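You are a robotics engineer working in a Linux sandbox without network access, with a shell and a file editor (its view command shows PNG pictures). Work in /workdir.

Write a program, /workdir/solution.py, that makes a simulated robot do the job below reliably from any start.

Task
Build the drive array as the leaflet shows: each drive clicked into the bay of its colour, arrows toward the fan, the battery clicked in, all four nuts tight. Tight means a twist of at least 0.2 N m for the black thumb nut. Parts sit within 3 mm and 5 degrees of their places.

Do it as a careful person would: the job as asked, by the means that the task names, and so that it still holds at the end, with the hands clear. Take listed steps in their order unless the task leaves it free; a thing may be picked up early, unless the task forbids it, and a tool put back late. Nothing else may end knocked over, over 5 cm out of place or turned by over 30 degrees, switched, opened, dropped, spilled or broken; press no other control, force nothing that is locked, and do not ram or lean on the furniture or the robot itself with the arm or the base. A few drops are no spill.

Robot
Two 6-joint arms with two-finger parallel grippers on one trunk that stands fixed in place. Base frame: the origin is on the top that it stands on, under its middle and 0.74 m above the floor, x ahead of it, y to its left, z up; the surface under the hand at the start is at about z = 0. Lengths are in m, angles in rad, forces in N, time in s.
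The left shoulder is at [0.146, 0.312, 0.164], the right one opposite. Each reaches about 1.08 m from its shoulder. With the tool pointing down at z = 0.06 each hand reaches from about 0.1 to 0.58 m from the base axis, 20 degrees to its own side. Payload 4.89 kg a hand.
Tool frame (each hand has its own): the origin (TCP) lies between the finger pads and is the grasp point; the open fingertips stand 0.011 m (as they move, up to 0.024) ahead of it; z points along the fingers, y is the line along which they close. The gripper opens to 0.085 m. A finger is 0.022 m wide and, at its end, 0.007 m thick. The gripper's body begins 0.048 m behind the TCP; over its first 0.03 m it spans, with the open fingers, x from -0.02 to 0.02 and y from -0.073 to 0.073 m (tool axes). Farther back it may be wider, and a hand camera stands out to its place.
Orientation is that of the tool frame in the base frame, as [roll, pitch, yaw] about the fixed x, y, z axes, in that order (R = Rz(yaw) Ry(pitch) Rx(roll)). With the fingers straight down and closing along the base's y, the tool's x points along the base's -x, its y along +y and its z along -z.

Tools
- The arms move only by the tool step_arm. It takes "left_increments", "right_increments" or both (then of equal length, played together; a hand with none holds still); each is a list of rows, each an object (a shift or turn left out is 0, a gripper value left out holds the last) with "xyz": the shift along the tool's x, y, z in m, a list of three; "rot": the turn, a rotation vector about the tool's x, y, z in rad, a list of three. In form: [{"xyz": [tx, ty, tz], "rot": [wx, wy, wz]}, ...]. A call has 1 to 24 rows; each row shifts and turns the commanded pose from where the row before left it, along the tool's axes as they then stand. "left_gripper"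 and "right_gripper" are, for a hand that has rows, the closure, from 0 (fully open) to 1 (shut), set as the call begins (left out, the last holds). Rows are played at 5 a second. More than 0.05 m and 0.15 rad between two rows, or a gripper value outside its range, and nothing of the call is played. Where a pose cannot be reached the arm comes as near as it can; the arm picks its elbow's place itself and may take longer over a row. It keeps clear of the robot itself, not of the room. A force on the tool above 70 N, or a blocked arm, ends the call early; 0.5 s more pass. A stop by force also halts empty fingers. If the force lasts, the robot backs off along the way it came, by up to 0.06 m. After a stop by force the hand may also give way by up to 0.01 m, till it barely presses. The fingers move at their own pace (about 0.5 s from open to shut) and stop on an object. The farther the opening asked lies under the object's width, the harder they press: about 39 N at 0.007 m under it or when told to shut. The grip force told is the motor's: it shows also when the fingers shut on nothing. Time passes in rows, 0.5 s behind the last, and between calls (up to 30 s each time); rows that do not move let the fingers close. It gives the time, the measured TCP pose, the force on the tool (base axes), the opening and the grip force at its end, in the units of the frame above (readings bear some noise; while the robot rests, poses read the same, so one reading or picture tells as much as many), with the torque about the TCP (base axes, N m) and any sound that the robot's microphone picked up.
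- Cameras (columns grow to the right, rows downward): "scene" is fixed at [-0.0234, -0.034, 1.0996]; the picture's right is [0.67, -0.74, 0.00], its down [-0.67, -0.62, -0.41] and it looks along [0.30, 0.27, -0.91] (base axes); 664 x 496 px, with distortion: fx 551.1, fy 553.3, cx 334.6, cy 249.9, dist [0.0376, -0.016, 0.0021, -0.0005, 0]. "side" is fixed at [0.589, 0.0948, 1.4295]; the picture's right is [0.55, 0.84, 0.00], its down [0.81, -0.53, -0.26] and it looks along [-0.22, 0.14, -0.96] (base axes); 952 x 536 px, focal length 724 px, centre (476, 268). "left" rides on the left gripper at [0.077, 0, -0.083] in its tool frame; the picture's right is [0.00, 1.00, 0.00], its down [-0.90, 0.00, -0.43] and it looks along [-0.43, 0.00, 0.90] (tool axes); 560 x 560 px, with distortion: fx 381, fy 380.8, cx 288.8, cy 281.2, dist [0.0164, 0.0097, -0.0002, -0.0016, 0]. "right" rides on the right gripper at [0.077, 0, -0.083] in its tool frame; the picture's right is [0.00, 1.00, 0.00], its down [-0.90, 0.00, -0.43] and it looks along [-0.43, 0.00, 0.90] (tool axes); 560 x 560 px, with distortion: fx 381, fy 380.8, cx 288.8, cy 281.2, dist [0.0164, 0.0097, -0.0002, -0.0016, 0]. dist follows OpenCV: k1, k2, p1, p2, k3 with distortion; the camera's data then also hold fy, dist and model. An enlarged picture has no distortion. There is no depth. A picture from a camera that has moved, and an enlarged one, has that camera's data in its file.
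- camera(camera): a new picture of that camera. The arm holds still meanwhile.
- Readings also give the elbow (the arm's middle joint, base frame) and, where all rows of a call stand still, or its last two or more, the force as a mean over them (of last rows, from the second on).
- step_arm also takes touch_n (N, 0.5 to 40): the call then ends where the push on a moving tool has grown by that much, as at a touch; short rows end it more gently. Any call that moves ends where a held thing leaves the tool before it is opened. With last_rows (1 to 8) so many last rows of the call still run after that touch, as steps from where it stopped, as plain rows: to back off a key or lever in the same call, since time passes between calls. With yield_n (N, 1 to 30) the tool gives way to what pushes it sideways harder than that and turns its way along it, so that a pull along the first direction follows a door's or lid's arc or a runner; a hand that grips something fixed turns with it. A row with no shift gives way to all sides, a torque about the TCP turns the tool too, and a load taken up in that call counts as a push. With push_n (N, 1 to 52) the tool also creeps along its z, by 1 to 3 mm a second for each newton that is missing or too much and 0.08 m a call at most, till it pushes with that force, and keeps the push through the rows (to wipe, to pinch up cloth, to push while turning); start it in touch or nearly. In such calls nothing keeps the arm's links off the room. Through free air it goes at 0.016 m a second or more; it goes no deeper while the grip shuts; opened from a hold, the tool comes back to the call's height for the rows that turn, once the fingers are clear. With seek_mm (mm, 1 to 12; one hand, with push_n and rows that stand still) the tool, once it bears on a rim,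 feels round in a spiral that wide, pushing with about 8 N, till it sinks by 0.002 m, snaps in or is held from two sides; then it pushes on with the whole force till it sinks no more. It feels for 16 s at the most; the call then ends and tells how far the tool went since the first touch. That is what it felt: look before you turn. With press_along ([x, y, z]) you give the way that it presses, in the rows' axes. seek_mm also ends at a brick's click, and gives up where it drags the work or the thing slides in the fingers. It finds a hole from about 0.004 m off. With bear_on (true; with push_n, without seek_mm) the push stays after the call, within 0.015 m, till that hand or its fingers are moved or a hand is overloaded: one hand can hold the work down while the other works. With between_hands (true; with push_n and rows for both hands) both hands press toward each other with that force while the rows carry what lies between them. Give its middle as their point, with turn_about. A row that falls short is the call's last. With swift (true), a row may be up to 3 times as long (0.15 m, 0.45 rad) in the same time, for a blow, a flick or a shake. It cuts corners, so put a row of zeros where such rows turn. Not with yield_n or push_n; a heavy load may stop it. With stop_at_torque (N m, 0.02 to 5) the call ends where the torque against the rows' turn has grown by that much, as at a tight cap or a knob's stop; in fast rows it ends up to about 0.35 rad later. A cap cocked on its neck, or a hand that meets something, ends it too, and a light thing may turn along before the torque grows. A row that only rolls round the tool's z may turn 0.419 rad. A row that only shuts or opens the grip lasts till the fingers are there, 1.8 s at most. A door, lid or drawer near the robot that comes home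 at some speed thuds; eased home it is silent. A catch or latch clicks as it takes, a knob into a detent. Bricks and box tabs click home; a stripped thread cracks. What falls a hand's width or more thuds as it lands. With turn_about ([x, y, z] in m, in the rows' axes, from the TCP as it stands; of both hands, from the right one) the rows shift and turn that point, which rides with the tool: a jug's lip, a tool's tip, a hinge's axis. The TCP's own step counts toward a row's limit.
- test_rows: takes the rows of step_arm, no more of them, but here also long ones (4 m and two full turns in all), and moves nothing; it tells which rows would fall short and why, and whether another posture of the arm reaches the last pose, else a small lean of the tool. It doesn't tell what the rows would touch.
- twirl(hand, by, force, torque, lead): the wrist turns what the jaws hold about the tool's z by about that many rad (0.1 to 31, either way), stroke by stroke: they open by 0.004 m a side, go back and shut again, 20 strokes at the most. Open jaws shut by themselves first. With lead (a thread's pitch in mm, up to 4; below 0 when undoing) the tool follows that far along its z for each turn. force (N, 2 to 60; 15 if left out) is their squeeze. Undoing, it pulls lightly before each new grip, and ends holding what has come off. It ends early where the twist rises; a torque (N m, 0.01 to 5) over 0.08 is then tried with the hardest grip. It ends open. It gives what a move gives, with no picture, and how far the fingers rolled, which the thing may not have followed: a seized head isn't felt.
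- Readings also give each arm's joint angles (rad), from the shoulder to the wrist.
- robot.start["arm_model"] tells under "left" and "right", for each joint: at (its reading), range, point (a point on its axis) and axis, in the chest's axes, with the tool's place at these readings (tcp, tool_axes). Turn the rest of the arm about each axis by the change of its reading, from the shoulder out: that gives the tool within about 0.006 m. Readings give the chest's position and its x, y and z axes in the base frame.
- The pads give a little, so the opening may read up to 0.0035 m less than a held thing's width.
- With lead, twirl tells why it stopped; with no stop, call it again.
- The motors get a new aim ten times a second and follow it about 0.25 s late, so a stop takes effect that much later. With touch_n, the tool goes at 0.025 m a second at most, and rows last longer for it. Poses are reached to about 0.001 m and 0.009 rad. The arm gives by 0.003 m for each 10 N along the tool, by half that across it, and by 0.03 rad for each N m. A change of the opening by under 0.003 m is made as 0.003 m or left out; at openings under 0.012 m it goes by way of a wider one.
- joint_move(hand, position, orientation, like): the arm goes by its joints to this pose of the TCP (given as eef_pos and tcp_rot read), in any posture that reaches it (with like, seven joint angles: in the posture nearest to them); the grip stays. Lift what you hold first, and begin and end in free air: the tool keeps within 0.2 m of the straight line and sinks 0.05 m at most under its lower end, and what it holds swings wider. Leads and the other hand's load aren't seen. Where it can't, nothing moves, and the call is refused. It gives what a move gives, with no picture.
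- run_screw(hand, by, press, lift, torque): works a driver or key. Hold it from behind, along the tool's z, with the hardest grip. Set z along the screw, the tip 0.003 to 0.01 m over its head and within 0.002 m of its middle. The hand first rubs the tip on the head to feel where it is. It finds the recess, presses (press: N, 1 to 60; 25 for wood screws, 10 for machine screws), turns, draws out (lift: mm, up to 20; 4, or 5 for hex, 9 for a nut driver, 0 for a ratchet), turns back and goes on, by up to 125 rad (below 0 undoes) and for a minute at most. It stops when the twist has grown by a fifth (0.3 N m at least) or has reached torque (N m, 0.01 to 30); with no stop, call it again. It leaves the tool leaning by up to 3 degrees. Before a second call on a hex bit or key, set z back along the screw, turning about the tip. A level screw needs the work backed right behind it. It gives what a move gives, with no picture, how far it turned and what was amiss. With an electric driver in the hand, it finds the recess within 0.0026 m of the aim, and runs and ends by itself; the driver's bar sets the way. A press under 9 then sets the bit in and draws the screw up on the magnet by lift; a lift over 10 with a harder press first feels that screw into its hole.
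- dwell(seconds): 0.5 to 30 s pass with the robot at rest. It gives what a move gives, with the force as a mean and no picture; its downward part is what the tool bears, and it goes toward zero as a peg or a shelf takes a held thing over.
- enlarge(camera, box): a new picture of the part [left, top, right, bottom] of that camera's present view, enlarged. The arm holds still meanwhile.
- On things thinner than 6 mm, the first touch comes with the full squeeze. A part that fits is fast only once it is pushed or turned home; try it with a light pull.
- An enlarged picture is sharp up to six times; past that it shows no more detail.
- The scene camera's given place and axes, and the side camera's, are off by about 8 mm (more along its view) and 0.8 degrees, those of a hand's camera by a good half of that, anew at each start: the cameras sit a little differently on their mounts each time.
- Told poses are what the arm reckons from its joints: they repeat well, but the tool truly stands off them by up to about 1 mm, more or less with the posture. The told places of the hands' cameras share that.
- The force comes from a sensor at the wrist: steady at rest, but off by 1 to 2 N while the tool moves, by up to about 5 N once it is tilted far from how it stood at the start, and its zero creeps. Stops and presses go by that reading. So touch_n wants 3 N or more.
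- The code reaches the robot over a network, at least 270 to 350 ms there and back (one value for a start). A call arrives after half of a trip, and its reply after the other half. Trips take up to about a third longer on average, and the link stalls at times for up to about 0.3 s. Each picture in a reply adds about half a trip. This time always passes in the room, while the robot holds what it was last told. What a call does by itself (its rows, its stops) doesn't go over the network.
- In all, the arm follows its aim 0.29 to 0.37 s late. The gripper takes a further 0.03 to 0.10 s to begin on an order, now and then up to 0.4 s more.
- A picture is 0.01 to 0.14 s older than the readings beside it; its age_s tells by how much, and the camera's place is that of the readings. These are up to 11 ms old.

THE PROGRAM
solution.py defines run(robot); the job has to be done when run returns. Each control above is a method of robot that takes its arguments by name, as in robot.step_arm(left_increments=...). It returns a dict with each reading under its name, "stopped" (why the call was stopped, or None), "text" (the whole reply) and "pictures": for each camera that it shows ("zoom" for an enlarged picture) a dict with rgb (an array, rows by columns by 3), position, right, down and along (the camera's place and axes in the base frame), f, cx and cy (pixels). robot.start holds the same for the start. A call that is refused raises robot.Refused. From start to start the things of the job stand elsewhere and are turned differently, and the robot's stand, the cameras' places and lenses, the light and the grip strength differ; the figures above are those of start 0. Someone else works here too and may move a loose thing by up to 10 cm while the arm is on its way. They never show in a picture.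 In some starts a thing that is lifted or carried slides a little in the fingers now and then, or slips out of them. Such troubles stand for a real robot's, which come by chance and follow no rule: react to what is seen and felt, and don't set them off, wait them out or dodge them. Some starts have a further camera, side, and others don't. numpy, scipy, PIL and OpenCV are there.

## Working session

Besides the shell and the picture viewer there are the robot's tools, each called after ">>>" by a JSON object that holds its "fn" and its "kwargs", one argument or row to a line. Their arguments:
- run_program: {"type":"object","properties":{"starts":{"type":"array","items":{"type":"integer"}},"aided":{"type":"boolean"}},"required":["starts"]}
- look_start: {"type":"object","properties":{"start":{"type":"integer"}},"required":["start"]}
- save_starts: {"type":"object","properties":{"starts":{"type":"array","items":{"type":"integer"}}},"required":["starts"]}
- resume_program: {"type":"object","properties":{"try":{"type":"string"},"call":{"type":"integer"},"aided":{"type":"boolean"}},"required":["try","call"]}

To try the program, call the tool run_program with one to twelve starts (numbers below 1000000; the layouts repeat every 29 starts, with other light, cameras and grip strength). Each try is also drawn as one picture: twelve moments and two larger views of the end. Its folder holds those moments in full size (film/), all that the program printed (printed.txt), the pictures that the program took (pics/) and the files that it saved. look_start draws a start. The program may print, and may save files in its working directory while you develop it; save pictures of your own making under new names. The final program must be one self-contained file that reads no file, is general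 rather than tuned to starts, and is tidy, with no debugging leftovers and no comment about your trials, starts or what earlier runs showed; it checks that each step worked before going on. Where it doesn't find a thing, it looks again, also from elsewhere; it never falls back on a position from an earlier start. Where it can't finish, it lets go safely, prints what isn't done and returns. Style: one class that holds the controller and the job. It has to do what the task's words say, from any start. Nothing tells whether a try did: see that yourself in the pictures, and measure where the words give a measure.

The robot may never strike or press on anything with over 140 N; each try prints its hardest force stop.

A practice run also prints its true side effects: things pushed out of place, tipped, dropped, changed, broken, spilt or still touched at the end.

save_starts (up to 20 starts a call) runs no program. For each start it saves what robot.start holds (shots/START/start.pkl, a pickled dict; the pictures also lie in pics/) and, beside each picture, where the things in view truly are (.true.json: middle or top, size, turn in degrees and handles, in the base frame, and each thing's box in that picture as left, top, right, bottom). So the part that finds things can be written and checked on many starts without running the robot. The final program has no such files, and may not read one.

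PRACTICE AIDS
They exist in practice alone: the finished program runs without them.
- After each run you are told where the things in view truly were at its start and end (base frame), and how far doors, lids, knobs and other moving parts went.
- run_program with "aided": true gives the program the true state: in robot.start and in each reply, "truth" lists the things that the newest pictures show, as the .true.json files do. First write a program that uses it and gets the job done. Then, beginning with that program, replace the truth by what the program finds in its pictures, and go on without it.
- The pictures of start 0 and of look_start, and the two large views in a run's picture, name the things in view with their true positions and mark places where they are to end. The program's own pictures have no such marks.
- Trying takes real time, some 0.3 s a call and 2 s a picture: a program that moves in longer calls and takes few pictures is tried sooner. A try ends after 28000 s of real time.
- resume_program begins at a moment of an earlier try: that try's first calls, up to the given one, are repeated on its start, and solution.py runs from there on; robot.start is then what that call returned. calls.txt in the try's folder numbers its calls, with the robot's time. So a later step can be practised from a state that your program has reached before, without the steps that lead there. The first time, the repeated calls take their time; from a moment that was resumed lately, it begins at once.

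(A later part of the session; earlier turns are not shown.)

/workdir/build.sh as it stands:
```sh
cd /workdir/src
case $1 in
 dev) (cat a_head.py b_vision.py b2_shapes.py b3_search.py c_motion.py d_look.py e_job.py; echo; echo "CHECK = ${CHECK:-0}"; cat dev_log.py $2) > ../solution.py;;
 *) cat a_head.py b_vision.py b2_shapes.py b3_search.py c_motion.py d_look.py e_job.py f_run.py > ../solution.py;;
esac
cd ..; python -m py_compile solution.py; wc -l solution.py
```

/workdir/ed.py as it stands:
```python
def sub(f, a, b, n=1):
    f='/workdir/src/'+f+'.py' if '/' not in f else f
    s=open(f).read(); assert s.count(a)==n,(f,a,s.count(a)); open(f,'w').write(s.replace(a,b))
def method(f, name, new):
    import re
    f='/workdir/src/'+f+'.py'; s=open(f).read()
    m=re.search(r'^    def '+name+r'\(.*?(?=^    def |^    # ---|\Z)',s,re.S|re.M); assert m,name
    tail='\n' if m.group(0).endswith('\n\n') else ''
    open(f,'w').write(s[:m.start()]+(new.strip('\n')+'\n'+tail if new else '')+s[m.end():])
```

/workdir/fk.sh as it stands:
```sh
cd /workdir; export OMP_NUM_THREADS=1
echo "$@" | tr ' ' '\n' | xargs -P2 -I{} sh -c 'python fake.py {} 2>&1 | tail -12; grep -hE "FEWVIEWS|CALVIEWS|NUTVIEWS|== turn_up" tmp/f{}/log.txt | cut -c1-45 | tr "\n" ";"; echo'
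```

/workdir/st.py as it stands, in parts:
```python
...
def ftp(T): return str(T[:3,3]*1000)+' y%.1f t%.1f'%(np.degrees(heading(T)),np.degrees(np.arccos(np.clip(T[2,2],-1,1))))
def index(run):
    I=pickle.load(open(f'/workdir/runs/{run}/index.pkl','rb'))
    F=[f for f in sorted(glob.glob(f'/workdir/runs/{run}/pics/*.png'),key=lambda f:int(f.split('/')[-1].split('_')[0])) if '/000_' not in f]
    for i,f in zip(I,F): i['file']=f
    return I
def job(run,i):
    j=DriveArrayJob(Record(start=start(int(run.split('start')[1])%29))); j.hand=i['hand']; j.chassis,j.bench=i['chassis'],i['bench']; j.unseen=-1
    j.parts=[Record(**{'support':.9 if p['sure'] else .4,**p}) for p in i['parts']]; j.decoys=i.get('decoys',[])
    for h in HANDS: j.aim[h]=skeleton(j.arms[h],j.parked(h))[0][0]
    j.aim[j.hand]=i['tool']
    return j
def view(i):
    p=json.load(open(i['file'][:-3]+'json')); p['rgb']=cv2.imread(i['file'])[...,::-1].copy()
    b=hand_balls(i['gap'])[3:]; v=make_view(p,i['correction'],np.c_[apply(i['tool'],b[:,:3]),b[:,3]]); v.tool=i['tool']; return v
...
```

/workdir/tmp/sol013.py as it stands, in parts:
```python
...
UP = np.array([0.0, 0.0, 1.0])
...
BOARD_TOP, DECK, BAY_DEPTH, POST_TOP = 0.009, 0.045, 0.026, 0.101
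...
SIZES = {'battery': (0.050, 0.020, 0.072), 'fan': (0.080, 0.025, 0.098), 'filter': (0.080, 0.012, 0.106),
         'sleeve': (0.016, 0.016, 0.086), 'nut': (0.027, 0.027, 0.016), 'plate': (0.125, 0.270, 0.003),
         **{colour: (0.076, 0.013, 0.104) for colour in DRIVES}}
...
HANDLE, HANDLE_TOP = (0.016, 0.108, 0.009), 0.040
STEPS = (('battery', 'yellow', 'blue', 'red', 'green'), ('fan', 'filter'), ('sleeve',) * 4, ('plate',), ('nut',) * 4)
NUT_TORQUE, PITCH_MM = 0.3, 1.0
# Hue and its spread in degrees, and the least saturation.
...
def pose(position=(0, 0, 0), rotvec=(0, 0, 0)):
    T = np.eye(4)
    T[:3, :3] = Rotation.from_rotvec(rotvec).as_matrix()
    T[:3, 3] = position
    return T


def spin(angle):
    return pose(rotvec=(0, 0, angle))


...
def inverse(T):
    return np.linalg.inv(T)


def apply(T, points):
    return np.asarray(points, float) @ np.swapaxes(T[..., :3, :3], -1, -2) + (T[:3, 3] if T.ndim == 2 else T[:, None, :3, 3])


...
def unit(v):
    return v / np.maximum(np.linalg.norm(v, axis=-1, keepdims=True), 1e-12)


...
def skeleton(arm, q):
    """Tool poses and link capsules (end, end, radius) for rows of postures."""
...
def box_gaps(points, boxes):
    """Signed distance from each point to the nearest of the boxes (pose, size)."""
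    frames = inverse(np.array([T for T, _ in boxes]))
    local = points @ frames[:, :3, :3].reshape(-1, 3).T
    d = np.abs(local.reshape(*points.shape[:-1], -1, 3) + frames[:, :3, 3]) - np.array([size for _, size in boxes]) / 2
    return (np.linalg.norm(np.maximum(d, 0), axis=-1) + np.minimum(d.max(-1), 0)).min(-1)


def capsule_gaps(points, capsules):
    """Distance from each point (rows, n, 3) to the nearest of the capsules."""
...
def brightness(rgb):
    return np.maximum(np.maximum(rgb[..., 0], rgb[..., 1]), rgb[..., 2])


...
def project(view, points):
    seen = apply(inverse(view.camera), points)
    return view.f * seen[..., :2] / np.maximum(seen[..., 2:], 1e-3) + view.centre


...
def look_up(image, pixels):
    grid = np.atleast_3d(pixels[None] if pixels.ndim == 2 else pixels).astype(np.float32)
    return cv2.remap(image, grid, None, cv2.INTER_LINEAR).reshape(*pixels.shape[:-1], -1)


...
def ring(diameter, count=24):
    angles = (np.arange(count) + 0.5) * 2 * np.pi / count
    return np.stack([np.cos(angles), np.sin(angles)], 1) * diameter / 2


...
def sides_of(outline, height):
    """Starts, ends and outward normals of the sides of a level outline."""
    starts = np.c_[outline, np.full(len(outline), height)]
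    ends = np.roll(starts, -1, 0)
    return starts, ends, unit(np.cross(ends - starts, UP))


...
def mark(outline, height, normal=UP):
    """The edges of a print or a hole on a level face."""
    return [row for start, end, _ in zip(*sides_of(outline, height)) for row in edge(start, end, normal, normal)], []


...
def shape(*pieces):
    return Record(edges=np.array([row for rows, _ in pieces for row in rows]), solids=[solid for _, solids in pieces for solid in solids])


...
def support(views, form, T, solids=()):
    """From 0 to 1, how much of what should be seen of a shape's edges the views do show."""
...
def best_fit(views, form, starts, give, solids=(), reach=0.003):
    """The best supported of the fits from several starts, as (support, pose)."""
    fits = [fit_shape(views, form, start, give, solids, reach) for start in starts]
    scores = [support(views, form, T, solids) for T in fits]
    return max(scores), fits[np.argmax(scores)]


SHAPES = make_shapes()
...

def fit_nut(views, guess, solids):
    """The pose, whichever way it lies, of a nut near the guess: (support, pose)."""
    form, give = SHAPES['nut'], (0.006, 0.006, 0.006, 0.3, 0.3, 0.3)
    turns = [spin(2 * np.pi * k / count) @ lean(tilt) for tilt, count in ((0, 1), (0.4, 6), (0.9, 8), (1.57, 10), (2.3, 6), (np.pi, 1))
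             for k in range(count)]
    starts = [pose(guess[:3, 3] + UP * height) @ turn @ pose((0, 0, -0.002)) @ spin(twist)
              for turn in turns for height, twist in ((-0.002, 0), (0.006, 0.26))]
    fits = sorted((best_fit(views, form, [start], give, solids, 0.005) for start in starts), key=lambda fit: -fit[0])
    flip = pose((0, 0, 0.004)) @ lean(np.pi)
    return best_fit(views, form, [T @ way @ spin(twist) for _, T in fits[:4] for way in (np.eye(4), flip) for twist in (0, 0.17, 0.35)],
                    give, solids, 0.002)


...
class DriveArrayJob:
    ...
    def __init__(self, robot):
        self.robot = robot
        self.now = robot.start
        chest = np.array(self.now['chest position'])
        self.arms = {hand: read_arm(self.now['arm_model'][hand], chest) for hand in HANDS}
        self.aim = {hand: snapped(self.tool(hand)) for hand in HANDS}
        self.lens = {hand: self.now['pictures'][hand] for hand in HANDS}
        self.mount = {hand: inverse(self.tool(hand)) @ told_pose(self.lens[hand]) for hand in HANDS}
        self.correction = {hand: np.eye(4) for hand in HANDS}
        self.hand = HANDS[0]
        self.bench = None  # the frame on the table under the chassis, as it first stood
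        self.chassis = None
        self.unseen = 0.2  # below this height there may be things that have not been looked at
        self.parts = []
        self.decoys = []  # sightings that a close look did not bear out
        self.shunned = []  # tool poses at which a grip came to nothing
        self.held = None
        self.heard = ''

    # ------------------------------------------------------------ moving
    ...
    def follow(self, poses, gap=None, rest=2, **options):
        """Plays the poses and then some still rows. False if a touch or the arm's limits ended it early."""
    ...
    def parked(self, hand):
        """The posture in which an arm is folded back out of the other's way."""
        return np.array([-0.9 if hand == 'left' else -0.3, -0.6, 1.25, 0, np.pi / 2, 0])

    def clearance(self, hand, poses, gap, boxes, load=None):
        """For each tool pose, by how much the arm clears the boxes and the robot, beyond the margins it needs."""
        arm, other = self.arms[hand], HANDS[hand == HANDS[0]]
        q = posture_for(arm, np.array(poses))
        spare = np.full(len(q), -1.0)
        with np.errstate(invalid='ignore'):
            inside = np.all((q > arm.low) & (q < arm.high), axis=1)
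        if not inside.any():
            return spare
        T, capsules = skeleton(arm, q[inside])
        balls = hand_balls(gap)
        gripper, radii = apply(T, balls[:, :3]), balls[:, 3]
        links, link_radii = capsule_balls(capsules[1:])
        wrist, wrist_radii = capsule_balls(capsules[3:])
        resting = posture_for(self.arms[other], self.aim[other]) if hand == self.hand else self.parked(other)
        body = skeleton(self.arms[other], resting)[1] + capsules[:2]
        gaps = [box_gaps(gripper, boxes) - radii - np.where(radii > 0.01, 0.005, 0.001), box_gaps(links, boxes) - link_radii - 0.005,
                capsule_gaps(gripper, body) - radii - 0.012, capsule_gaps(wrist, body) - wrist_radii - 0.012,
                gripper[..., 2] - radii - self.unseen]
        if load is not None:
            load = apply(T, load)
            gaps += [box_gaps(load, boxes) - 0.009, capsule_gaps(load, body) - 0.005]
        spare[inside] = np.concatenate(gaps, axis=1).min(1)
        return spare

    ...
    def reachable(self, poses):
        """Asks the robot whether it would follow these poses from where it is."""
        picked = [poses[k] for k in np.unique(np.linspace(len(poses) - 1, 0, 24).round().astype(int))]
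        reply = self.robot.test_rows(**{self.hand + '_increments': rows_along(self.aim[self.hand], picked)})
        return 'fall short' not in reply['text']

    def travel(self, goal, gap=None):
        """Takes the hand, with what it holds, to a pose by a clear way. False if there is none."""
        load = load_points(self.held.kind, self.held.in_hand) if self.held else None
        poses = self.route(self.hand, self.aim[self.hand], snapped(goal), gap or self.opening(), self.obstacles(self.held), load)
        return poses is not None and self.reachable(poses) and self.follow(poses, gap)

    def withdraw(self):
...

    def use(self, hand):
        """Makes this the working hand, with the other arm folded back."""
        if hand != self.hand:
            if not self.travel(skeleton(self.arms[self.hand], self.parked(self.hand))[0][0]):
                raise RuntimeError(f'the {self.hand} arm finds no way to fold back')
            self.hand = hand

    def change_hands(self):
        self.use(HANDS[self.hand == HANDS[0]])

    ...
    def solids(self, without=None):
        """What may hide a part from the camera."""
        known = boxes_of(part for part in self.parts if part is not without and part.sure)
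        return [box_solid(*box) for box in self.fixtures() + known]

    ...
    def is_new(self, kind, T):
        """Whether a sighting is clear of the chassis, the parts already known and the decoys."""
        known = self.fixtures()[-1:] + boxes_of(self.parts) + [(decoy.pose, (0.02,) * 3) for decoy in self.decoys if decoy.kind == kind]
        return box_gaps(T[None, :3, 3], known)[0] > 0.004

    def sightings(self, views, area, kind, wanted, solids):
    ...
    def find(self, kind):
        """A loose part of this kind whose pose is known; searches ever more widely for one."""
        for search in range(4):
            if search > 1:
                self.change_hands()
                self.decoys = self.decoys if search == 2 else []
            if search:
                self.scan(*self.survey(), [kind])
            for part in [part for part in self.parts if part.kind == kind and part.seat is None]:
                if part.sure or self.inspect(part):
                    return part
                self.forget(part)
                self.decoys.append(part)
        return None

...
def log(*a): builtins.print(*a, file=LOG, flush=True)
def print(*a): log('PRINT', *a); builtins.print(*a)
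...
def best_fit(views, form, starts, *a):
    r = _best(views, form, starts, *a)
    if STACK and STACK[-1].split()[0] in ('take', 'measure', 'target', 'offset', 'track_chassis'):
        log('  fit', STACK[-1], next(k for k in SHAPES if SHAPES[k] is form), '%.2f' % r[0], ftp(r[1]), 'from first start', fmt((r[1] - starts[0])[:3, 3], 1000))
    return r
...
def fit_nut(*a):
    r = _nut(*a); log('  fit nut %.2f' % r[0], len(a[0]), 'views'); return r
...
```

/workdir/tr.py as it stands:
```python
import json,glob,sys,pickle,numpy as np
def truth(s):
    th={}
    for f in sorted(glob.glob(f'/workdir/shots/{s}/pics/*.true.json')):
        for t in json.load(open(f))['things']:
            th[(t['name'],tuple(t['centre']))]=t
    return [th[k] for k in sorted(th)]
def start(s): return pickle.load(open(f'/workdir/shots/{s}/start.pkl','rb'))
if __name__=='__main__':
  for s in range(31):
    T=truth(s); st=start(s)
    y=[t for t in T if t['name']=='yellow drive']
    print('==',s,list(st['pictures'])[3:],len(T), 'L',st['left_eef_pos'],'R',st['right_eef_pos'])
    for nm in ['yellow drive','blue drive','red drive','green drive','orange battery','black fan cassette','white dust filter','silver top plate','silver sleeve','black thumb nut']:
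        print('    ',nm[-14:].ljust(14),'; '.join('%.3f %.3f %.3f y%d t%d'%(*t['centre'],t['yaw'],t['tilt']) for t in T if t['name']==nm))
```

View /workdir/v/ps.png

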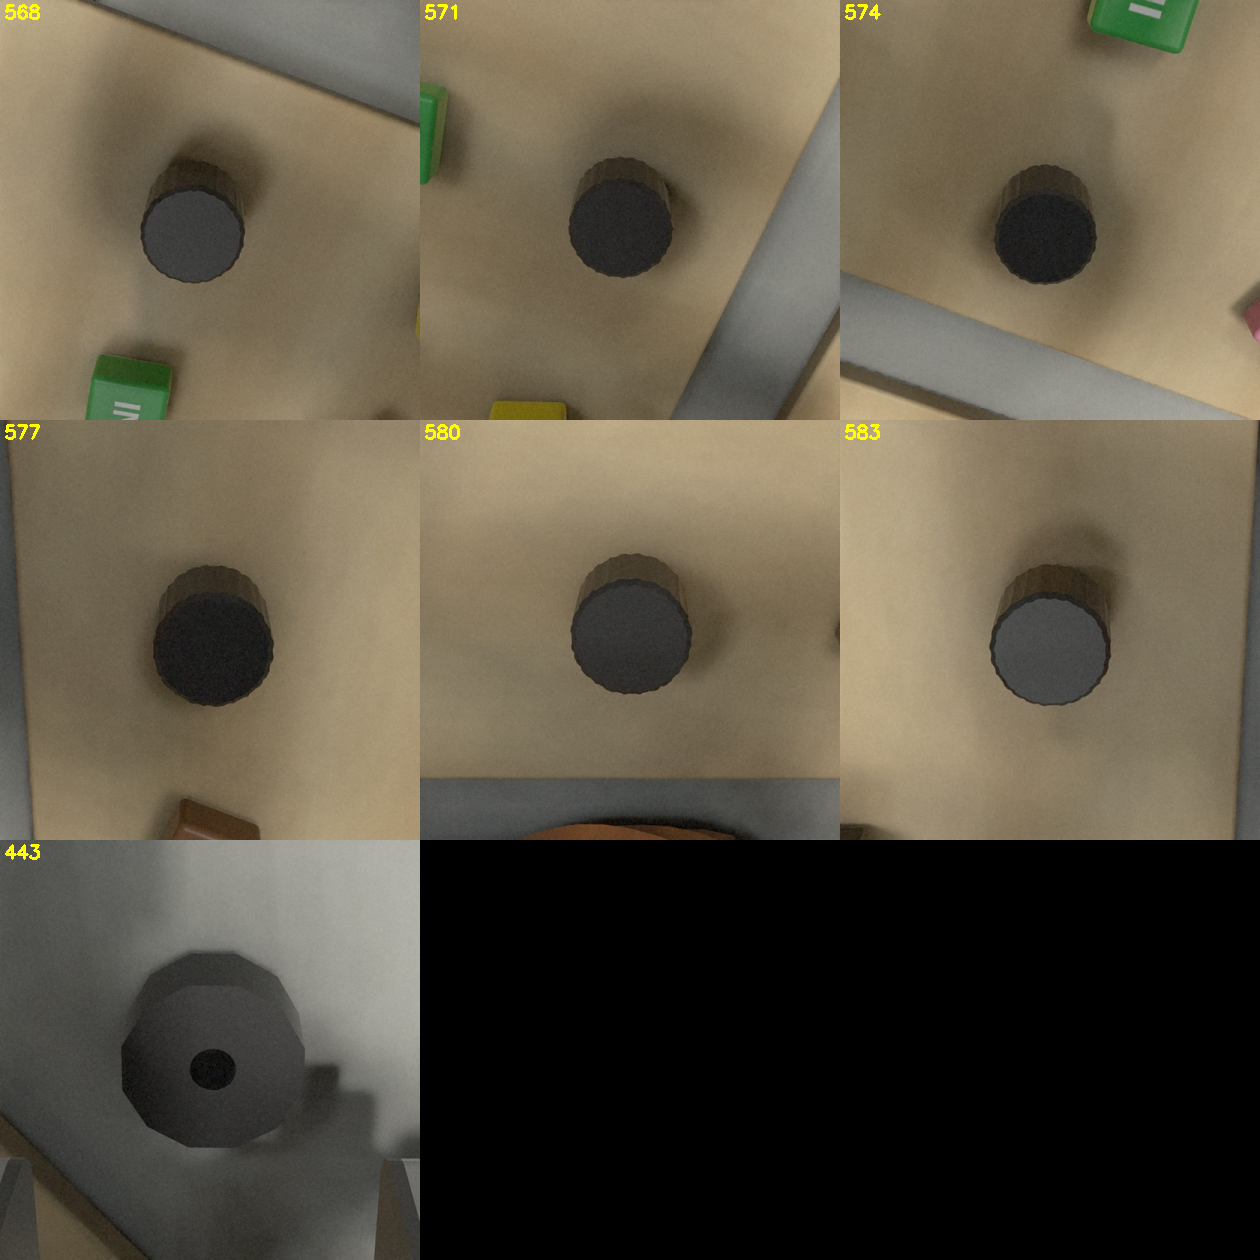

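```bash
cd /workdir && cat > t21.py <<'E'
from st import *
import itertools,sys
BORE=shape(*(mark(ring(0.007, 12), end * SIZES['nut'][2] / 2, end * UP) for end in (-1, 1))); BORE.solids=SHAPES['nut'].solids
for run in sys.argv[1:]:
    I=index(run); L=open(f'runs/{run}/log.txt').read().split('\n')
    cur=None
    for l in L:
        if l.startswith('===== inspect nut'): cur=[np.array(l.split('[')[1].split(']')[0].split(),float)/1000,[]]
        elif cur and ' pic ' in l+' ': cur[1].append(int(l.split()[0]))
        elif cur and l.startswith('INSPECT'):
            ii=[i for i in I if i['n'] in cur[1]]
            if ii:
                vs=[view(i) for i in ii]; j=job(run,ii[0]); p=min((p for p in j.parts if p.kind=='nut'),key=lambda p:np.linalg.norm(p.pose[:3,3]-cur[0]))
                so=j.solids(p); s,T=fit_nut(vs,p.pose,so)
                print(run,l.split()[1],len(vs),'%.2f hole %.2f'%(s,support(vs,BORE,T,so)),ftp(T),flush=True)
            cur=None
E
export OMP_NUM_THREADS=1; ls -d runs/013* runs/015* | cut -d/ -f2 | xargs -P2 -n3 python t21.py > tmp/holes.txt; grep False tmp/holes.txt; echo; grep True tmp/holes.txt | sort -k6,6n | head -20; grep -c True tmp/holes.txt;  grep True tmp/holes.txt | sort -k4,4n | head -8
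```

```text
013_start29 False 3 0.59 hole 0.31 [ 386.9 -164.7   15.4] y-169.8 t21.6
013_start29 False 3 0.28 hole 0.27 [455.8  85.7  18. ] y-72.3 t142.8
013_start29 False 3 0.59 hole 0.35 [ 457.1 -273.1   14.8] y-179.1 t21.0
013_start49 False 3 0.50 hole 0.15 [ 392.9 -201.9   15.1] y-130.9 t23.9
013_start49 False 1 0.58 hole 0.00 [112.3 378.3  22.4] y165.6 t60.7
013_start49 False 3 0.47 hole 0.39 [ 248.7 -250.4   12.7] y13.6 t3.7
015_start65 False 3 0.22 hole 0.20 [387.1 135.8  20.8] y-78.8 t96.5
015_start65 False 3 0.56 hole 0.34 [ 336.6 -314.    14.1] y-165.3 t19.4
015_start65 False 3 0.25 hole 0.29 [382.1  45.3  21.4] y61.4 t81.7
015_start66 False 3 0.64 hole 0.51 [ 335.9 -314.    14.8] y-92.2 t17.8
015_start66 False 3 0.63 hole 0.44 [ 407.2 -423.1   14.8] y-158.4 t19.7
015_start66 False 2 0.45 hole 0.46 [ 191.7 -368.5    6.1] y17.9 t29.6
015_start74 False 3 0.32 hole 0.49 [ 163.  -206.5    6.2] y97.9 t91.8
015_start74 False 3 0.52 hole 0.21 [ 335.5 -313.6   15.4] y-83.4 t21.9
015_start74 False 3 0.49 hole 0.16 [ 406.6 -422.7   16. ] y-160.2 t25.4
015_start77 False 3 0.51 hole 0.17 [ 336.7 -314.7   14.2] y-100.6 t18.9
015_start75 False 3 0.59 hole 0.39 [ 384.5 -266.2   14.5] y83.7 t17.3
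015_start77 False 3 0.50 hole 0.13 [ 407.9 -423.7   14.6] y-162.3 t24.8
015_start75 False 3 0.62 hole 0.43 [ 455.5 -374.8   14.5] y129.8 t21.6
015_start77 False 3 0.42 hole 0.45 [ 196.4 -366.7   13.5] y-102.1 t22.8
015_start75 False 3 0.51 hole 0.42 [ 242.5 -319.     6.4] y73.5 t12.6

013_start34 True 3 0.68 hole 0.62 [ 337.1 -115.8    9.3] y136.1 t14.2
013_start35 True 3 0.71 hole 0.64 [  69.1 -108.9    8.3] y-147.7 t2.4
013_start34 True 3 0.69 hole 0.66 [150.  -95.8   7.7] y134.1 t0.4
013_start35 True 3 0.76 hole 0.67 [ 397.9 -234.7   17.6] y9.5 t0.8
015_start81 True 1 0.81 hole 0.68 [ 115.7 -286.3    8.7] y-114.7 t14.6
015_start70 True 3 0.85 hole 0.69 [  52.3 -212.6    7.9] y63.6 t0.8
013_start34 True 3 0.76 hole 0.70 [118.2 105.9   8.1] y118.8 t0.2
013_start32 True 4 0.80 hole 0.71 [ 149.8 -259.7    8.4] y134.9 t0.1
013_start34 True 3 0.76 hole 0.71 [251.9 -90.   16.5] y-175.7 t1.0
013_start35 True 3 0.76 hole 0.71 [ 145.9 -130.1   12.1] y179.4 t39.1
013_start35 True 3 0.78 hole 0.71 [  86.7 -160.3    7.9] y-179.5 t1.7
013_start29 True 3 0.84 hole 0.76 [ 74.7 229.3   8.3] y48.9 t0.8
015_start81 True 3 0.83 hole 0.76 [376.3  86.6  17.7] y-56.1 t0.7
015_start81 True 3 0.84 hole 0.77 [ 119.8 -159.3    8.5] y25.3 t0.4
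013_start42 True 3 0.90 hole 0.78 [  36.8 -205.     7.8] y14.9 t0.2
013_start44 True 3 0.84 hole 0.79 [97.2 99.9  6.8] y12.2 t0.2
015_start65 True 3 0.81 hole 0.79 [ 11.1 -88.4   6.8] y19.5 t0.9
015_start70 True 3 0.86 hole 0.79 [  58.4 -150.5    8. ] y-176.4 t0.1
015_start75 True 3 0.86 hole 0.79 [158.  -98.6   7.5] y171.9 t0.5
015_start76 True 3 0.85 hole 0.79 [ 311.4 -167.8    9. ] y-12.8 t16.5
127
013_start34 True 3 0.68 hole 0.62 [ 337.1 -115.8    9.3] y136.1 t14.2
013_start34 True 3 0.69 hole 0.66 [150.  -95.8   7.7] y134.1 t0.4
013_start35 True 3 0.71 hole 0.64 [  69.1 -108.9    8.3] y-147.7 t2.4
013_start34 True 3 0.76 hole 0.70 [118.2 105.9   8.1] y118.8 t0.2
013_start34 True 3 0.76 hole 0.71 [251.9 -90.   16.5] y-175.7 t1.0
013_start35 True 3 0.76 hole 0.67 [ 397.9 -234.7   17.6] y9.5 t0.8
013_start35 True 3 0.76 hole 0.71 [ 145.9 -130.1   12.1] y179.4 t39.1
013_start35 True 3 0.78 hole 0.71 [  86.7 -160.3    7.9] y-179.5 t1.7
```

```bash
cd /workdir && cat > t21.py <<'E'
from st import *
import itertools,sys
def bore(views,T):
    out=[]
    for view,end in itertools.product(views,(-1,1)):
        if end*unit(apply(inverse(T),view.camera[:3,3]))[2]>0.3:
            a,b=(np.median(brightness(look_up(view.rgb,project(view,apply(T,np.c_[ring(d),np.full(24,end*0.008)])))))+5 for d in (0.003,0.011))
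            out.append(np.log(b/a))
    return out
for run in sys.argv[1:]:
    I=index(run); L=open(f'runs/{run}/log.txt').read().split('\n')
    cur=None
    for l in L:
        if l.startswith('===== inspect nut'): cur=[np.array(l.split('[')[1].split(']')[0].split(),float)/1000,[]]
        elif cur and ' pic ' in l+' ': cur[1].append(int(l.split()[0]))
        elif cur and l.startswith('INSPECT'):
            ii=[i for i in I if i['n'] in cur[1]]
            if ii:
                vs=[view(i) for i in ii]; j=job(run,ii[0]); p=min((p for p in j.parts if p.kind=='nut'),key=lambda p:np.linalg.norm(p.pose[:3,3]-cur[0]))
                so=j.solids(p); s,T=fit_nut(vs,p.pose,so); b=bore(vs,T)
                print(run,l.split()[1],len(vs),'%.2f mean %.2f max %.2f'%(s,np.mean(np.abs(b)) if b else -1,np.max(np.abs(b)) if b else -1),' '.join('%.2f'%x for x in b),ftp(T),flush=True)
            cur=None
E
export OMP_NUM_THREADS=1; ls -d runs/013* runs/015* | cut -d/ -f2 | xargs -P2 -n3 python t21.py > tmp/holes.txt; grep False tmp/holes.txt; echo; grep True tmp/holes.txt | sort -k6,6n | head -14; grep -c True tmp/holes.txt
```

```text
013_start29 False 3 0.59 mean 0.01 max 0.02 -0.01 -0.01 -0.02 [ 386.9 -164.7   15.4] y-169.8 t21.6
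013_start29 False 3 0.28 mean 0.02 max 0.03 -0.03 -0.02 0.00 [455.8  85.7  18. ] y-72.3 t142.8
013_start29 False 3 0.59 mean 0.00 max 0.01 -0.00 0.00 -0.01 [ 457.1 -273.1   14.8] y-179.1 t21.0
013_start49 False 3 0.50 mean 0.01 max 0.01 -0.01 0.00 0.00 [ 392.9 -201.9   15.1] y-130.9 t23.9
013_start49 False 1 0.58 mean -1.00 max -1.00  [112.3 378.3  22.4] y165.6 t60.7
013_start49 False 3 0.47 mean 1.36 max 1.39 1.32 1.39 1.37 [ 248.7 -250.4   12.7] y13.6 t3.7
015_start65 False 3 0.22 mean 0.00 max 0.00 0.00 [387.1 135.8  20.8] y-78.8 t96.5
015_start65 False 3 0.56 mean 0.01 max 0.02 -0.00 -0.02 0.02 [ 336.6 -314.    14.1] y-165.3 t19.4
015_start65 False 3 0.25 mean 0.00 max 0.00 0.00 [382.1  45.3  21.4] y61.4 t81.7
015_start66 False 3 0.64 mean 0.02 max 0.03 0.01 0.01 -0.03 [ 335.9 -314.    14.8] y-92.2 t17.8
015_start66 False 3 0.63 mean 0.01 max 0.02 0.00 -0.01 -0.02 [ 407.2 -423.1   14.8] y-158.4 t19.7
015_start66 False 2 0.45 mean 0.65 max 1.17 -0.13 1.17 [ 191.7 -368.5    6.1] y17.9 t29.6
015_start74 False 3 0.32 mean 0.00 max 0.00 0.00 [ 163.  -206.5    6.2] y97.9 t91.8
015_start74 False 3 0.52 mean 0.01 max 0.02 0.02 0.01 0.00 [ 335.5 -313.6   15.4] y-83.4 t21.9
015_start74 False 3 0.49 mean 0.03 max 0.06 -0.01 -0.01 -0.06 [ 406.6 -422.7   16. ] y-160.2 t25.4
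015_start77 False 3 0.51 mean 0.01 max 0.02 -0.01 -0.02 0.01 [ 336.7 -314.7   14.2] y-100.6 t18.9
015_start75 False 3 0.59 mean 0.01 max 0.01 -0.01 0.01 -0.01 [ 384.5 -266.2   14.5] y83.7 t17.3
015_start77 False 3 0.50 mean 0.02 max 0.03 -0.03 0.02 -0.02 [ 407.9 -423.7   14.6] y-162.3 t24.8
015_start75 False 3 0.62 mean 0.01 max 0.02 -0.01 0.02 0.00 [ 455.5 -374.8   14.5] y129.8 t21.6
015_start77 False 3 0.42 mean 1.22 max 1.30 1.30 1.18 1.17 [ 196.4 -366.7   13.5] y-102.1 t22.8
015_start75 False 3 0.51 mean 0.78 max 1.18 -0.02 1.14 1.18 [ 242.5 -319.     6.4] y73.5 t12.6

013_start29 True 3 0.89 mean -1.00 max -1.00  [423.  280.9  22. ] y2.0 t90.0
013_start44 True 3 0.88 mean -1.00 max -1.00  [380.4  61.1  20.5] y1.0 t89.9
015_start81 True 1 0.81 mean 0.21 max 0.21 0.21 [ 115.7 -286.3    8.7] y-114.7 t14.6
013_start29 True 3 0.90 mean 0.41 max 0.58 0.58 0.24 0.42 [ 457.6 -123.9   15.6] y-79.0 t128.0
013_start42 True 3 0.90 mean 0.61 max 0.96 0.96 0.47 0.42 [  36.8 -205.     7.8] y14.9 t0.2
015_start69 True 3 0.89 mean 0.61 max 0.87 0.87 0.53 0.43 [  17.8 -198.     8.2] y23.8 t0.6
015_start77 True 3 0.87 mean 0.65 max 0.89 0.24 0.82 0.89 [  54.  -235.8    7.6] y160.1 t0.8
015_start70 True 3 0.85 mean 0.67 max 0.83 0.74 0.83 0.46 [  52.3 -212.6    7.9] y63.6 t0.8
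013_start30 True 3 0.91 mean 0.70 max 1.20 1.20 0.37 0.52 [ 303.3 -236.7   16.5] y2.1 t0.4
015_start65 True 3 0.81 mean 0.70 max 1.23 0.68 1.23 0.18 [ 11.1 -88.4   6.8] y19.5 t0.9
013_start51 True 3 0.88 mean 0.72 max 0.86 0.60 0.71 0.86 [ 230.7 -169.6   10.5] y147.0 t61.0
013_start42 True 3 0.88 mean 0.78 max 0.88 0.88 0.64 0.83 [ 144.9 -215.     9.6] y-169.2 t19.2
013_start30 True 3 0.92 mean 0.79 max 1.13 0.58 0.68 1.13 [ 423.3 -227.5   16.2] y121.8 t0.2
013_start49 True 3 0.80 mean 0.79 max 0.91 0.79 0.66 0.91 [ 233.9 -152.9   11.6] y138.2 t41.5
127
```

```bash
cd /workdir && for r in $(ls -d runs/013* runs/015*); do python - $r <<'E'
import sys,re,collections
d=collections.defaultdict(list)
for l in open(sys.argv[1]+'/log.txt'):
    m=re.match(r'  fit (take|measure|offset|target|track_chassis)\b.*? (\w+) (\d\.\d\d) \[',l)
    if m: d[m.group(1)].append((float(m.group(3)),m.group(2)))
    m=re.match(r'SIGHT (\w+) (\d\.\d\d)',l)
    if m and m.group(1)!='nut': d['sight'].append((float(m.group(2)),m.group(1)))
print(sys.argv[1][-11:],' | '.join(k[:4]+' '+','.join('%.2f%s'%(s,n[:3]) for s,n in sorted(d[k])[:2]) for k in ('sight','take','measure','offset','target','track_chassis')))
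E
done
```

```text
013_start29 sigh 0.71fil,0.72fan | take 0.79pla,0.80fan | meas 0.72nut,0.75pla | offs 0.67pla,0.77bat | targ 0.67pos,0.70pos | trac 0.71cha,0.75cha
013_start30 sigh 0.71fil,0.74fan | take 0.77pla,0.79nut | meas 0.74nut,0.76nut | offs 0.69pla,0.75sle | targ 0.62pos,0.66pos | trac 0.76cha,0.79cha
013_start31 sigh 0.72bat,0.74gre | take 0.77sle,0.78pla | meas 0.81nut,0.82fil | offs 0.69pla,0.76sle | targ 0.65pos,0.69pos | trac 0.78cha,0.79cha
013_start32 sigh 0.67bat,0.71gre | take 0.81bat,0.81sle | meas 0.77pla,0.80nut | offs 0.73pla,0.74sle | targ 0.67pos,0.69pos | trac 0.71cha,0.72cha
013_start33 sigh 0.72fil,0.76fan | take 0.75sle,0.76pla | meas 0.76pla,0.80bat | offs 0.71pla,0.76bat | targ 0.70pos,0.70pos | trac 0.80cha,0.81cha
013_start34 sigh 0.65fan,0.70fil | take 0.78nut,0.78sle | meas 0.69pla,0.73nut | offs 0.70pla,0.74fan | targ 0.64pos,0.66pos | trac 0.67cha,0.68cha
013_start35 sigh 0.74fil,0.75sle | take 0.78sle,0.79pla | meas 0.70pla,0.74nut | offs 0.72pla,0.78fil | targ 0.66pos,0.69pos | trac 0.77cha,0.78cha
013_start38 sigh 0.72fan,0.75gre | take 0.75sle,0.78nut | meas 0.78pla,0.80bat | offs 0.72pla,0.77sle | targ 0.67pos,0.68pos | trac 0.78cha,0.81cha
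013_start42 sigh 0.73bat,0.73fil | take 0.76pla,0.79sle | meas 0.78nut,0.78nut | offs 0.70pla,0.76sle | targ 0.63pos,0.67pos | trac 0.78cha,0.78cha
013_start44 sigh 0.67fan,0.69yel | take 0.76nut,0.78pla | meas 0.72pla,0.76nut | offs 0.70pla,0.72sle | targ 0.62pos,0.66pos | trac 0.74cha,0.75cha
013_start49 sigh 0.72fan,0.73bat | take 0.71pla,0.72pla | meas 0.80pla,0.83bat | offs 0.72pla,0.72pla | targ 0.71pos,0.73pos | trac 0.67cha,0.75cha
013_start51 sigh 0.71gre,0.72yel | take 0.79pla,0.80nut | meas 0.76pla,0.77nut | offs 0.71fan,0.75pla | targ 0.65pos,0.65pos | trac 0.68cha,0.71cha
015_start65 sigh 0.67gre,0.69yel | take 0.19nut,0.76nut | meas 0.74pla,0.77sle | offs 0.67pla,0.69sle | targ 0.60pos,0.62pos | trac 0.73cha,0.73cha
015_start66 sigh 0.72fan,0.72fil | take 0.76sle,0.77pla | meas 0.81pla,0.83bat | offs 0.71pla,0.76sle | targ 0.66pos,0.68pos | trac 0.75cha,0.79cha
015_start68 sigh 0.69fan,0.77fil | take 0.83gre,0.84bat | meas 0.81bat,0.81bat | offs 0.82gre,0.84blu | targ  | trac 0.86cha,0.88cha
015_start69 sigh 0.72fan,0.73gre | take 0.77sle,0.78pla | meas 0.76nut,0.78pla | offs 0.70pla,0.74sle | targ 0.63pos,0.64pos | trac 0.78cha,0.80cha
015_start70 sigh 0.74gre,0.75fan | take 0.72sle,0.77sle | meas 0.75pla,0.79nut | offs 0.72pla,0.75sle | targ 0.62pos,0.65pos | trac 0.74cha,0.78cha
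015_start72 sigh 0.71fan,0.74pla | take 0.81fan,0.81pla | meas 0.79pla,0.81nut | offs 0.74pla,0.77sle | targ 0.67pos,0.71pos | trac 0.72cha,0.75cha
015_start74 sigh 0.72fil,0.76gre | take 0.76sle,0.79sle | meas 0.76nut,0.77nut | offs 0.72pla,0.78sle | targ 0.68pos,0.69pos | trac 0.79cha,0.81cha
015_start75 sigh 0.68fan,0.70bat | take 0.34nut,0.79pla | meas 0.79pla,0.80nut | offs 0.72sle,0.73pla | targ 0.65pos,0.65pos | trac 0.70cha,0.70cha
015_start76 sigh 0.71fan,0.74fil | take 0.78nut,0.81nut | meas 0.71pla,0.80nut | offs 0.74pla,0.75sle | targ 0.66pos,0.67pos | trac 0.71cha,0.74cha
015_start77 sigh 0.69gre,0.69yel | take 0.76nut,0.76pla | meas 0.47nut,0.73nut | offs 0.69sle,0.70pla | targ 0.60pos,0.63pos | trac 0.73cha,0.74cha
015_start79 sigh 0.65fan,0.66bat | take 0.76fan,0.82gre | meas 0.78pla,0.79nut | offs 0.73pla,0.76bat | targ 0.71pos,0.71pos | trac 0.77cha,0.77cha
015_start81 sigh 0.72fan,0.77gre | take 0.70nut,0.80pla | meas 0.69nut,0.78fil | offs 0.71pla,0.75sle | targ 0.66pos,0.67pos | trac 0.78cha,0.80cha
```

```bash
cd /workdir && python - <<'E'
from ed import *
sub('a_head',"""STEPS = (('battery', 'yellow', 'blue', 'red', 'green'), ('fan', 'filter'), ('sleeve',) * 4, ('plate',), ('nut',) * 4)
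""","""# The leaflet's order. The red drive would bar the fingers' way to the battery bay, so it waits for the battery.
STEPS = (('battery', 'yellow', 'blue', 'green'), ('red',), ('fan', 'filter'), ('sleeve',) * 4, ('plate',), ('nut',) * 4)
""")
sub('c_motion',"""        body = skeleton(self.arms[other], resting)[1] + capsules[:2]
        gaps = [box_gaps(gripper, boxes) - radii - np.where(radii > 0.01, 0.005, 0.001), box_gaps(links, boxes) - link_radii - 0.005,
                capsule_gaps(gripper, body) - radii - 0.012, capsule_gaps(wrist, body) - wrist_radii - 0.012,
                gripper[..., 2] - radii - self.unseen]
""","""        idle, neighbour = skeleton(self.arms[other], resting)
        neighbour.append((apply(idle, [(0.02, 0, -0.12)])[0], apply(idle, [(0, 0, -0.03)])[0], 0.1))
        body = neighbour + capsules[:2]
        gaps = [box_gaps(gripper, boxes) - radii - np.where(radii > 0.01, 0.005, 0.001), box_gaps(links, boxes) - link_radii - 0.005,
                capsule_gaps(gripper, body) - radii - 0.012, capsule_gaps(wrist, body) - wrist_radii - 0.012,
                capsule_gaps(links, neighbour) - link_radii - 0.012, gripper[..., 2] - radii - self.unseen]
""")
sub('c_motion',"""        self.held = None
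        self.heard = ''
""","""        self.trail = []  # where the working hand has set out from
        self.held = None
        self.heard = ''
""")
sub('c_motion',"""        return poses is not None and self.reachable(poses) and self.follow(poses, gap)
""","""        if poses is None or not self.reachable(poses):
            return False
        self.trail.append(self.aim[self.hand])
        return self.follow(poses, gap)
""")
method('c_motion','use','''
    def use(self, hand):
        """Makes this the working hand, with the other arm folded back, if need be by the way that it came."""
        if hand != self.hand:
            folded = skeleton(self.arms[self.hand], self.parked(self.hand))[0][0]
            if not (self.travel(folded) or any(self.travel(T) and self.travel(folded) for T in self.trail[:-6:-1])):
                raise RuntimeError(f'the {self.hand} arm finds no way to fold back')
            self.hand, self.trail = hand, []
''')
sub('d_look',"""        return box_gaps(T[None, :3, 3], known)[0] > 0.004
""","""        return box_gaps(np.array([(*T[:2, 3], max(T[2, 3], BOARD_TOP))]), known)[0] > 0.004
""")
sub('d_look',"""            for part in [part for part in self.parts if part.kind == kind and part.seat is None]:
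""","""            for part in sorted((part for part in self.parts if part.kind == kind and part.seat is None), key=lambda part: part.support < 0.62):
""")
sub('b3_search',"""def fit_nut(views, guess, solids):
""",'''def shows_hole(views, T):
    """1 if the views show the hole of a nut at T, -1 if they show a plain face in its stead, 0 if they show neither end."""
    contrasts = []
    for view, end in itertools.product(views, (-1, 1)):
        if end * unit(apply(inverse(T), view.camera[:3, 3]))[2] > 0.3:
            circles = np.array([apply(T, sides_of(ring(diameter), end * SIZES['nut'][2] / 2)[0]) for diameter in (0.003, 0.011)])
            contrasts.append(np.ptp(np.log(np.median(brightness(look_up(view.rgb, project(view, circles))), axis=1) + 5)))
    return np.sign(np.mean(contrasts) - 0.1) if contrasts else 0


def fit_nut(views, guess, solids):
''')
sub('b3_search',"""    return best_fit(views, form, [T @ way @ spin(twist) for _, T in fits[:4] for way in (np.eye(4), flip) for twist in (0, 0.17, 0.35)],
                    give, solids, 0.002)
""","""    starts = [T @ way @ spin(twist) for _, T in fits[:4] for way in (np.eye(4), flip) for twist in (0, 0.17, 0.35)]
    score, T = best_fit(views, form, starts, give, solids, 0.002)
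    return score + 0.1 * shows_hole(views, T), T
""")
E
bash build.sh dev; time bash fk.sh $(seq 0 28) 2>&1 | cut -c1-200
```

```text
< truncated: earlier output is in /tmp/bash_jobs.1000/dc8ca4195b49/stdout >
3;NUTVIEWS 3;NUTVIEWS 3;NUTVIEWS 3;
0 The drive array is built.
0 clock 913 calls 277 pics 102 cpu 57
CALVIEWS 7;CALVIEWS 7;NUTVIEWS 3;NUTVIEWS 3;NUTVIEWS 3;===== turn_up nut [359.0 -110.0 10.0] y-0.9 t;NUTVIEWS 3;NUTVIEWS 3;===== turn_up nut [458.0 -124.0 15.0] y24.4 t;NUTVIEWS 3;===== turn_up nut [4
2 The drive array is built.
2 clock 869 calls 263 pics 98 cpu 62
CALVIEWS 7;CALVIEWS 7;NUTVIEWS 3;===== turn_up nut [25.0 -171.0 8.0] y-0.0 t0.;NUTVIEWS 3;NUTVIEWS 3;NUTVIEWS 3;NUTVIEWS 3;===== turn_up nut [382.0 -270.0 10.0] y-0.4 t;NUTVIEWS 3;
3 The drive array is built.
3 clock 874 calls 265 pics 99 cpu 57
CALVIEWS 7;CALVIEWS 7;NUTVIEWS 4;===== turn_up nut [149.0 -260.0 8.0] y-0.0 t0;NUTVIEWS 3;NUTVIEWS 3;NUTVIEWS 3;===== turn_up nut [317.0 -259.0 10.0] y1.7 t2;NUTVIEWS 3;NUTVIEWS 3;
4 The drive array is built.
4 clock 911 calls 271 pics 102 cpu 51
CALVIEWS 7;CALVIEWS 7;===== turn_up fan [392.0 -304.0 31.0] y-107.0;NUTVIEWS 4;NUTVIEWS 3;NUTVIEWS 3;===== turn_up nut [113.0 -40.0 8.0] y0.0 t0.0;NUTVIEWS 3;NUTVIEWS 3;
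5 The drive array is built.
5 clock 837 calls 250 pics 92 cpu 48
CALVIEWS 7;CALVIEWS 7;NUTVIEWS 3;NUTVIEWS 3;NUTVIEWS 3;NUTVIEWS 3;===== turn_up nut [337.0 -117.0 10.0] y0.2 t1;NUTVIEWS 3;
6 The drive array is built.
6 clock 797 calls 238 pics 88 cpu 36
CALVIEWS 7;CALVIEWS 7;NUTVIEWS 3;NUTVIEWS 3;NUTVIEWS 3;NUTVIEWS 3;
7 The drive array is built.
7 clock 874 calls 264 pics 98 cpu 55
CALVIEWS 7;CALVIEWS 7;NUTVIEWS 3;NUTVIEWS 3;===== turn_up nut [143.0 -221.0 10.0] y-1.0 t;NUTVIEWS 3;NUTVIEWS 3;===== turn_up nut [161.0 -270.0 10.0] y0.3 t1;NUTVIEWS 3;NUTVIEWS 3;
8 The drive array is built.
8 clock 829 calls 250 pics 93 cpu 49
CALVIEWS 7;CALVIEWS 7;NUTVIEWS 3;===== turn_up nut [49.0 -196.0 8.0] y0.0 t0.0;NUTVIEWS 3;NUTVIEWS 3;NUTVIEWS 3;NUTVIEWS 3;
10 The drive array is built.
10 clock 800 calls 237 pics 87 cpu 32
CALVIEWS 7;CALVIEWS 7;NUTVIEWS 3;NUTVIEWS 3;NUTVIEWS 3;NUTVIEWS 3;
9 The drive array is built.
9 clock 919 calls 278 pics 103 cpu 67
CALVIEWS 7;CALVIEWS 7;NUTVIEWS 3;===== turn_up nut [98.0 -223.0 8.0] y-0.0 t0.;NUTVIEWS 3;NUTVIEWS 3;===== turn_up nut [197.0 -242.0 17.0] y0.0 t0;NUTVIEWS 3;NUTVIEWS 3;NUTVIEWS 3;===== turn_up nut [3
11 The drive array is built.
11 clock 909 calls 276 pics 103 cpu 67
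CALVIEWS 7;CALVIEWS 7;NUTVIEWS 3;===== turn_up nut [18.0 -197.0 8.0] y-0.0 t0.;NUTVIEWS 3;NUTVIEWS 3;===== turn_up nut [71.0 -196.0 8.0] y0.0 t0.0;NUTVIEWS 3;NUTVIEWS 3;NUTVIEWS 3;===== turn_up nut [3
12 The drive array is built.
12 clock 871 calls 263 pics 98 cpu 55
CALVIEWS 7;CALVIEWS 7;NUTVIEWS 3;===== turn_up nut [53.0 -213.0 8.0] y-0.0 t0.;NUTVIEWS 3;NUTVIEWS 3;NUTVIEWS 3;===== turn_up nut [324.0 -270.0 10.0] y1.0 t2;NUTVIEWS 3;NUTVIEWS 3;
14 The drive array is built.
14 clock 826 calls 249 pics 92 cpu 46
CALVIEWS 7;CALVIEWS 7;NUTVIEWS 3;NUTVIEWS 3;NUTVIEWS 3;NUTVIEWS 3;===== turn_up nut [448.0 -160.0 12.0] y-1.7 t;NUTVIEWS 3;
15 green: the hand cannot get to its place
15 Stopped: the right arm finds no way to fold back. Not done: green, red, fan, filter, sleeve, sleeve, sleeve, sleeve, plate, nut, nut, nut, nut.
15 clock 236 calls 81 pics 35 cpu 10
CALVIEWS 7;CALVIEWS 7;
13 The drive array is built.
13 clock 913 calls 276 pics 103 cpu 62
CALVIEWS 7;CALVIEWS 7;NUTVIEWS 3;===== turn_up nut [37.0 -205.0 8.0] y0.0 t0.0;NUTVIEWS 3;NUTVIEWS 3;===== turn_up nut [145.0 -214.0 10.0] y-1.4 t;NUTVIEWS 3;NUTVIEWS 3;NUTVIEWS 3;===== turn_up nut [3
17 The drive array is built.
17 clock 810 calls 246 pics 92 cpu 43
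CALVIEWS 7;CALVIEWS 7;NUTVIEWS 3;NUTVIEWS 3;NUTVIEWS 3;NUTVIEWS 3;===== turn_up nut [392.0 -219.0 10.0] y-0.4 t;NUTVIEWS 3;
16 The drive array is built.
16 clock 908 calls 277 pics 103 cpu 72
CALVIEWS 7;CALVIEWS 7;NUTVIEWS 3;===== turn_up nut [35.0 -181.0 8.0] y0.0 t0.0;NUTVIEWS 3;NUTVIEWS 3;NUTVIEWS 3;===== turn_up nut [134.0 -48.0 8.0] y-0.0 t0.;NUTVIEWS 3;NUTVIEWS 3;===== turn_up nut [1
18 The drive array is built.
18 clock 789 calls 235 pics 87 cpu 32
CALVIEWS 7;CALVIEWS 7;NUTVIEWS 3;NUTVIEWS 3;NUTVIEWS 3;NUT
Still running in the background as job /tmp/bash_jobs.1000/dc8ca4195b49 (pid 7240).
```

```bash
cd /workdir && grep -v " pic " tmp/f15/log.txt | tail -32 | cut -c1-170; sleep 120; grep -v "^CAL\|clock" /tmp/bash_jobs.1000/dc8ca4195b49/stdout | sort -n | cut -c1-150
```

```text
130 step R 190s [239.8 360.4 114.9] [-0.5 -0.5 0.0] F [0.0 0.0 0.0] g14.0 c=1.0 
131 step R 192s [239.8 360.4 149.9] [-0.5 -0.5 0.0] F [0.0 0.0 0.0] g14.0 touch_n=15 
133 step R 196s [228.0 114.4 171.0] [-0.0 0.0 0.0] F [0.0 0.0 0.0] g14.0  
INHAND [-0.3 -0.1 53.9] y0.0 t179.3 moved [-0.3 -0.1 0.4]
GOAL [227.5 115.0 71.0] y0.0 t0.0
135 step R 198s [228.0 115.4 157.0] [-0.5 0.0 0.0] F [0.0 0.0 0.0] g14.0  
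136 step R 201s [228.0 115.4 142.0] [-0.5 0.0 0.0] F [0.0 0.0 0.0] g14.0 touch_n=4 
137 step R 204s [228.0 115.4 124.9] [-0.5 0.0 0.0] F [0.0 0.0 0.0] g14.0 touch_n=30 as much as was asked | heard a snap
138 step R 205s [228.0 115.4 125.4] [-0.5 0.0 0.0] F [0.0 0.0 0.0] g14.0  
139 step R 207s [228.0 115.4 125.4] [-0.5 0.0 0.0] F [0.0 0.0 0.0] g20.0 c=0.76 
140 step R 209s [228.0 115.4 185.4] [-0.5 0.0 0.0] F [0.0 0.0 0.0] g20.0  
OFFSET [0.2 -0.0 0.5] y-0.0 t0.5
===== install green [240.0 440.0 61.0] y0.0 t0.0
WAY right cost 0.41 gap 25 grip [-1.9 0.0 53.4] y180.0 t8.0 take [238.1 440.0 114.4] y180.0 t8.0 put [225.6 148.0 124.4] y180.0 t8.0
145 step R 213s [237.8 439.4 163.8] [-0.0 -8.0 0.0] F [0.0 0.0 0.0] g25.0 c=0.71 
147 step R 215s [237.8 440.4 149.8] [-0.5 -8.5 0.0] F [0.0 0.0 0.0] g25.0  
148 step R 218s [237.8 440.4 114.8] [-0.5 -8.5 0.0] F [0.0 0.0 0.0] g25.0 touch_n=5 
149 step R 220s [237.8 440.4 114.8] [-0.5 -8.5 0.0] F [0.0 0.0 0.0] g14.0 c=1.0 
150 step R 222s [237.8 440.4 149.8] [-0.5 -8.5 0.0] F [0.0 0.0 0.0] g14.0 touch_n=15 
PRINT green: the hand cannot get to its place
===== recover green [240.0 439.9 96.0] y-0.0 t0.7
151 step R 223s [237.8 440.4 169.8] [-0.5 -8.5 0.0] F [0.0 0.0 0.0] g14.0  
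153 step R 225s [375.8 419.5 151.8] [-0.0 -8.0 0.0] F [0.0 0.0 0.0] g14.0  
INHAND [-5.8 -0.1 53.5] y-0.0 t171.5 moved [-0.2 -0.1 0.4]
155 step R 228s [375.1 419.8 128.6] [-0.6 -8.5 0.1] F [0.0 0.0 0.0] g14.0  
156 step R 231s [375.1 419.8 116.8] [-0.6 -8.5 0.1] F [0.0 0.0 0.0] g14.0 touch_n=3.5 as much as was asked | heard a snap
157 step R 232s [375.1 419.8 116.8] [-0.6 -8.5 0.1] F [0.0 0.0 0.0] g20.0 c=0.76 
158 step R 234s [375.1 420.3 166.8] [-0.6 -8.5 0.1] F [0.0 0.0 0.0] g20.0  
===== inspect green [377.3 419.4 63.0] y0.0 t0.0
PRINT Stopped: the right arm finds no way to fold back. Not done: green, red, fan, filter, sleeve, sleeve, sleeve, sleeve, plate, nut, nut, nut, nut.
159 step R 236s [375.1 420.3 246.8] [-0.6 -8.5 0.1] F [0.0 0.0 0.0] g20.0  
cpu 9.756877879 clock 235.89999999999992
0 The drive array is built.
1 The drive array is built.
2 The drive array is built.
3 The drive array is built.
4 The drive array is built.
5 The drive array is built.
6 The drive array is built.
7 The drive array is built.
8 The drive array is built.
9 The drive array is built.
10 The drive array is built.
11 The drive array is built.
12 The drive array is built.
13 The drive array is built.
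14 The drive array is built.
15 Stopped: the right arm finds no way to fold back. Not done: green, red, fan, filter, sleeve, sleeve, sleeve, sleeve, plate, nut, nut, nut, nut.
15 green: the hand cannot get to its place
16 The drive array is built.
17 The drive array is built.
18 The drive array is built.
19 The drive array is built.
20 The drive array is built.
21 The drive array is built.
22 The drive array is built.
23 Stopped: no loose part is to be found for: nut. Not done: nut.
24 The drive array is built.
25 The drive array is built.
26 The drive array is built.
27 The drive array is built.
28 The drive array is built.
1623 solution.py
```

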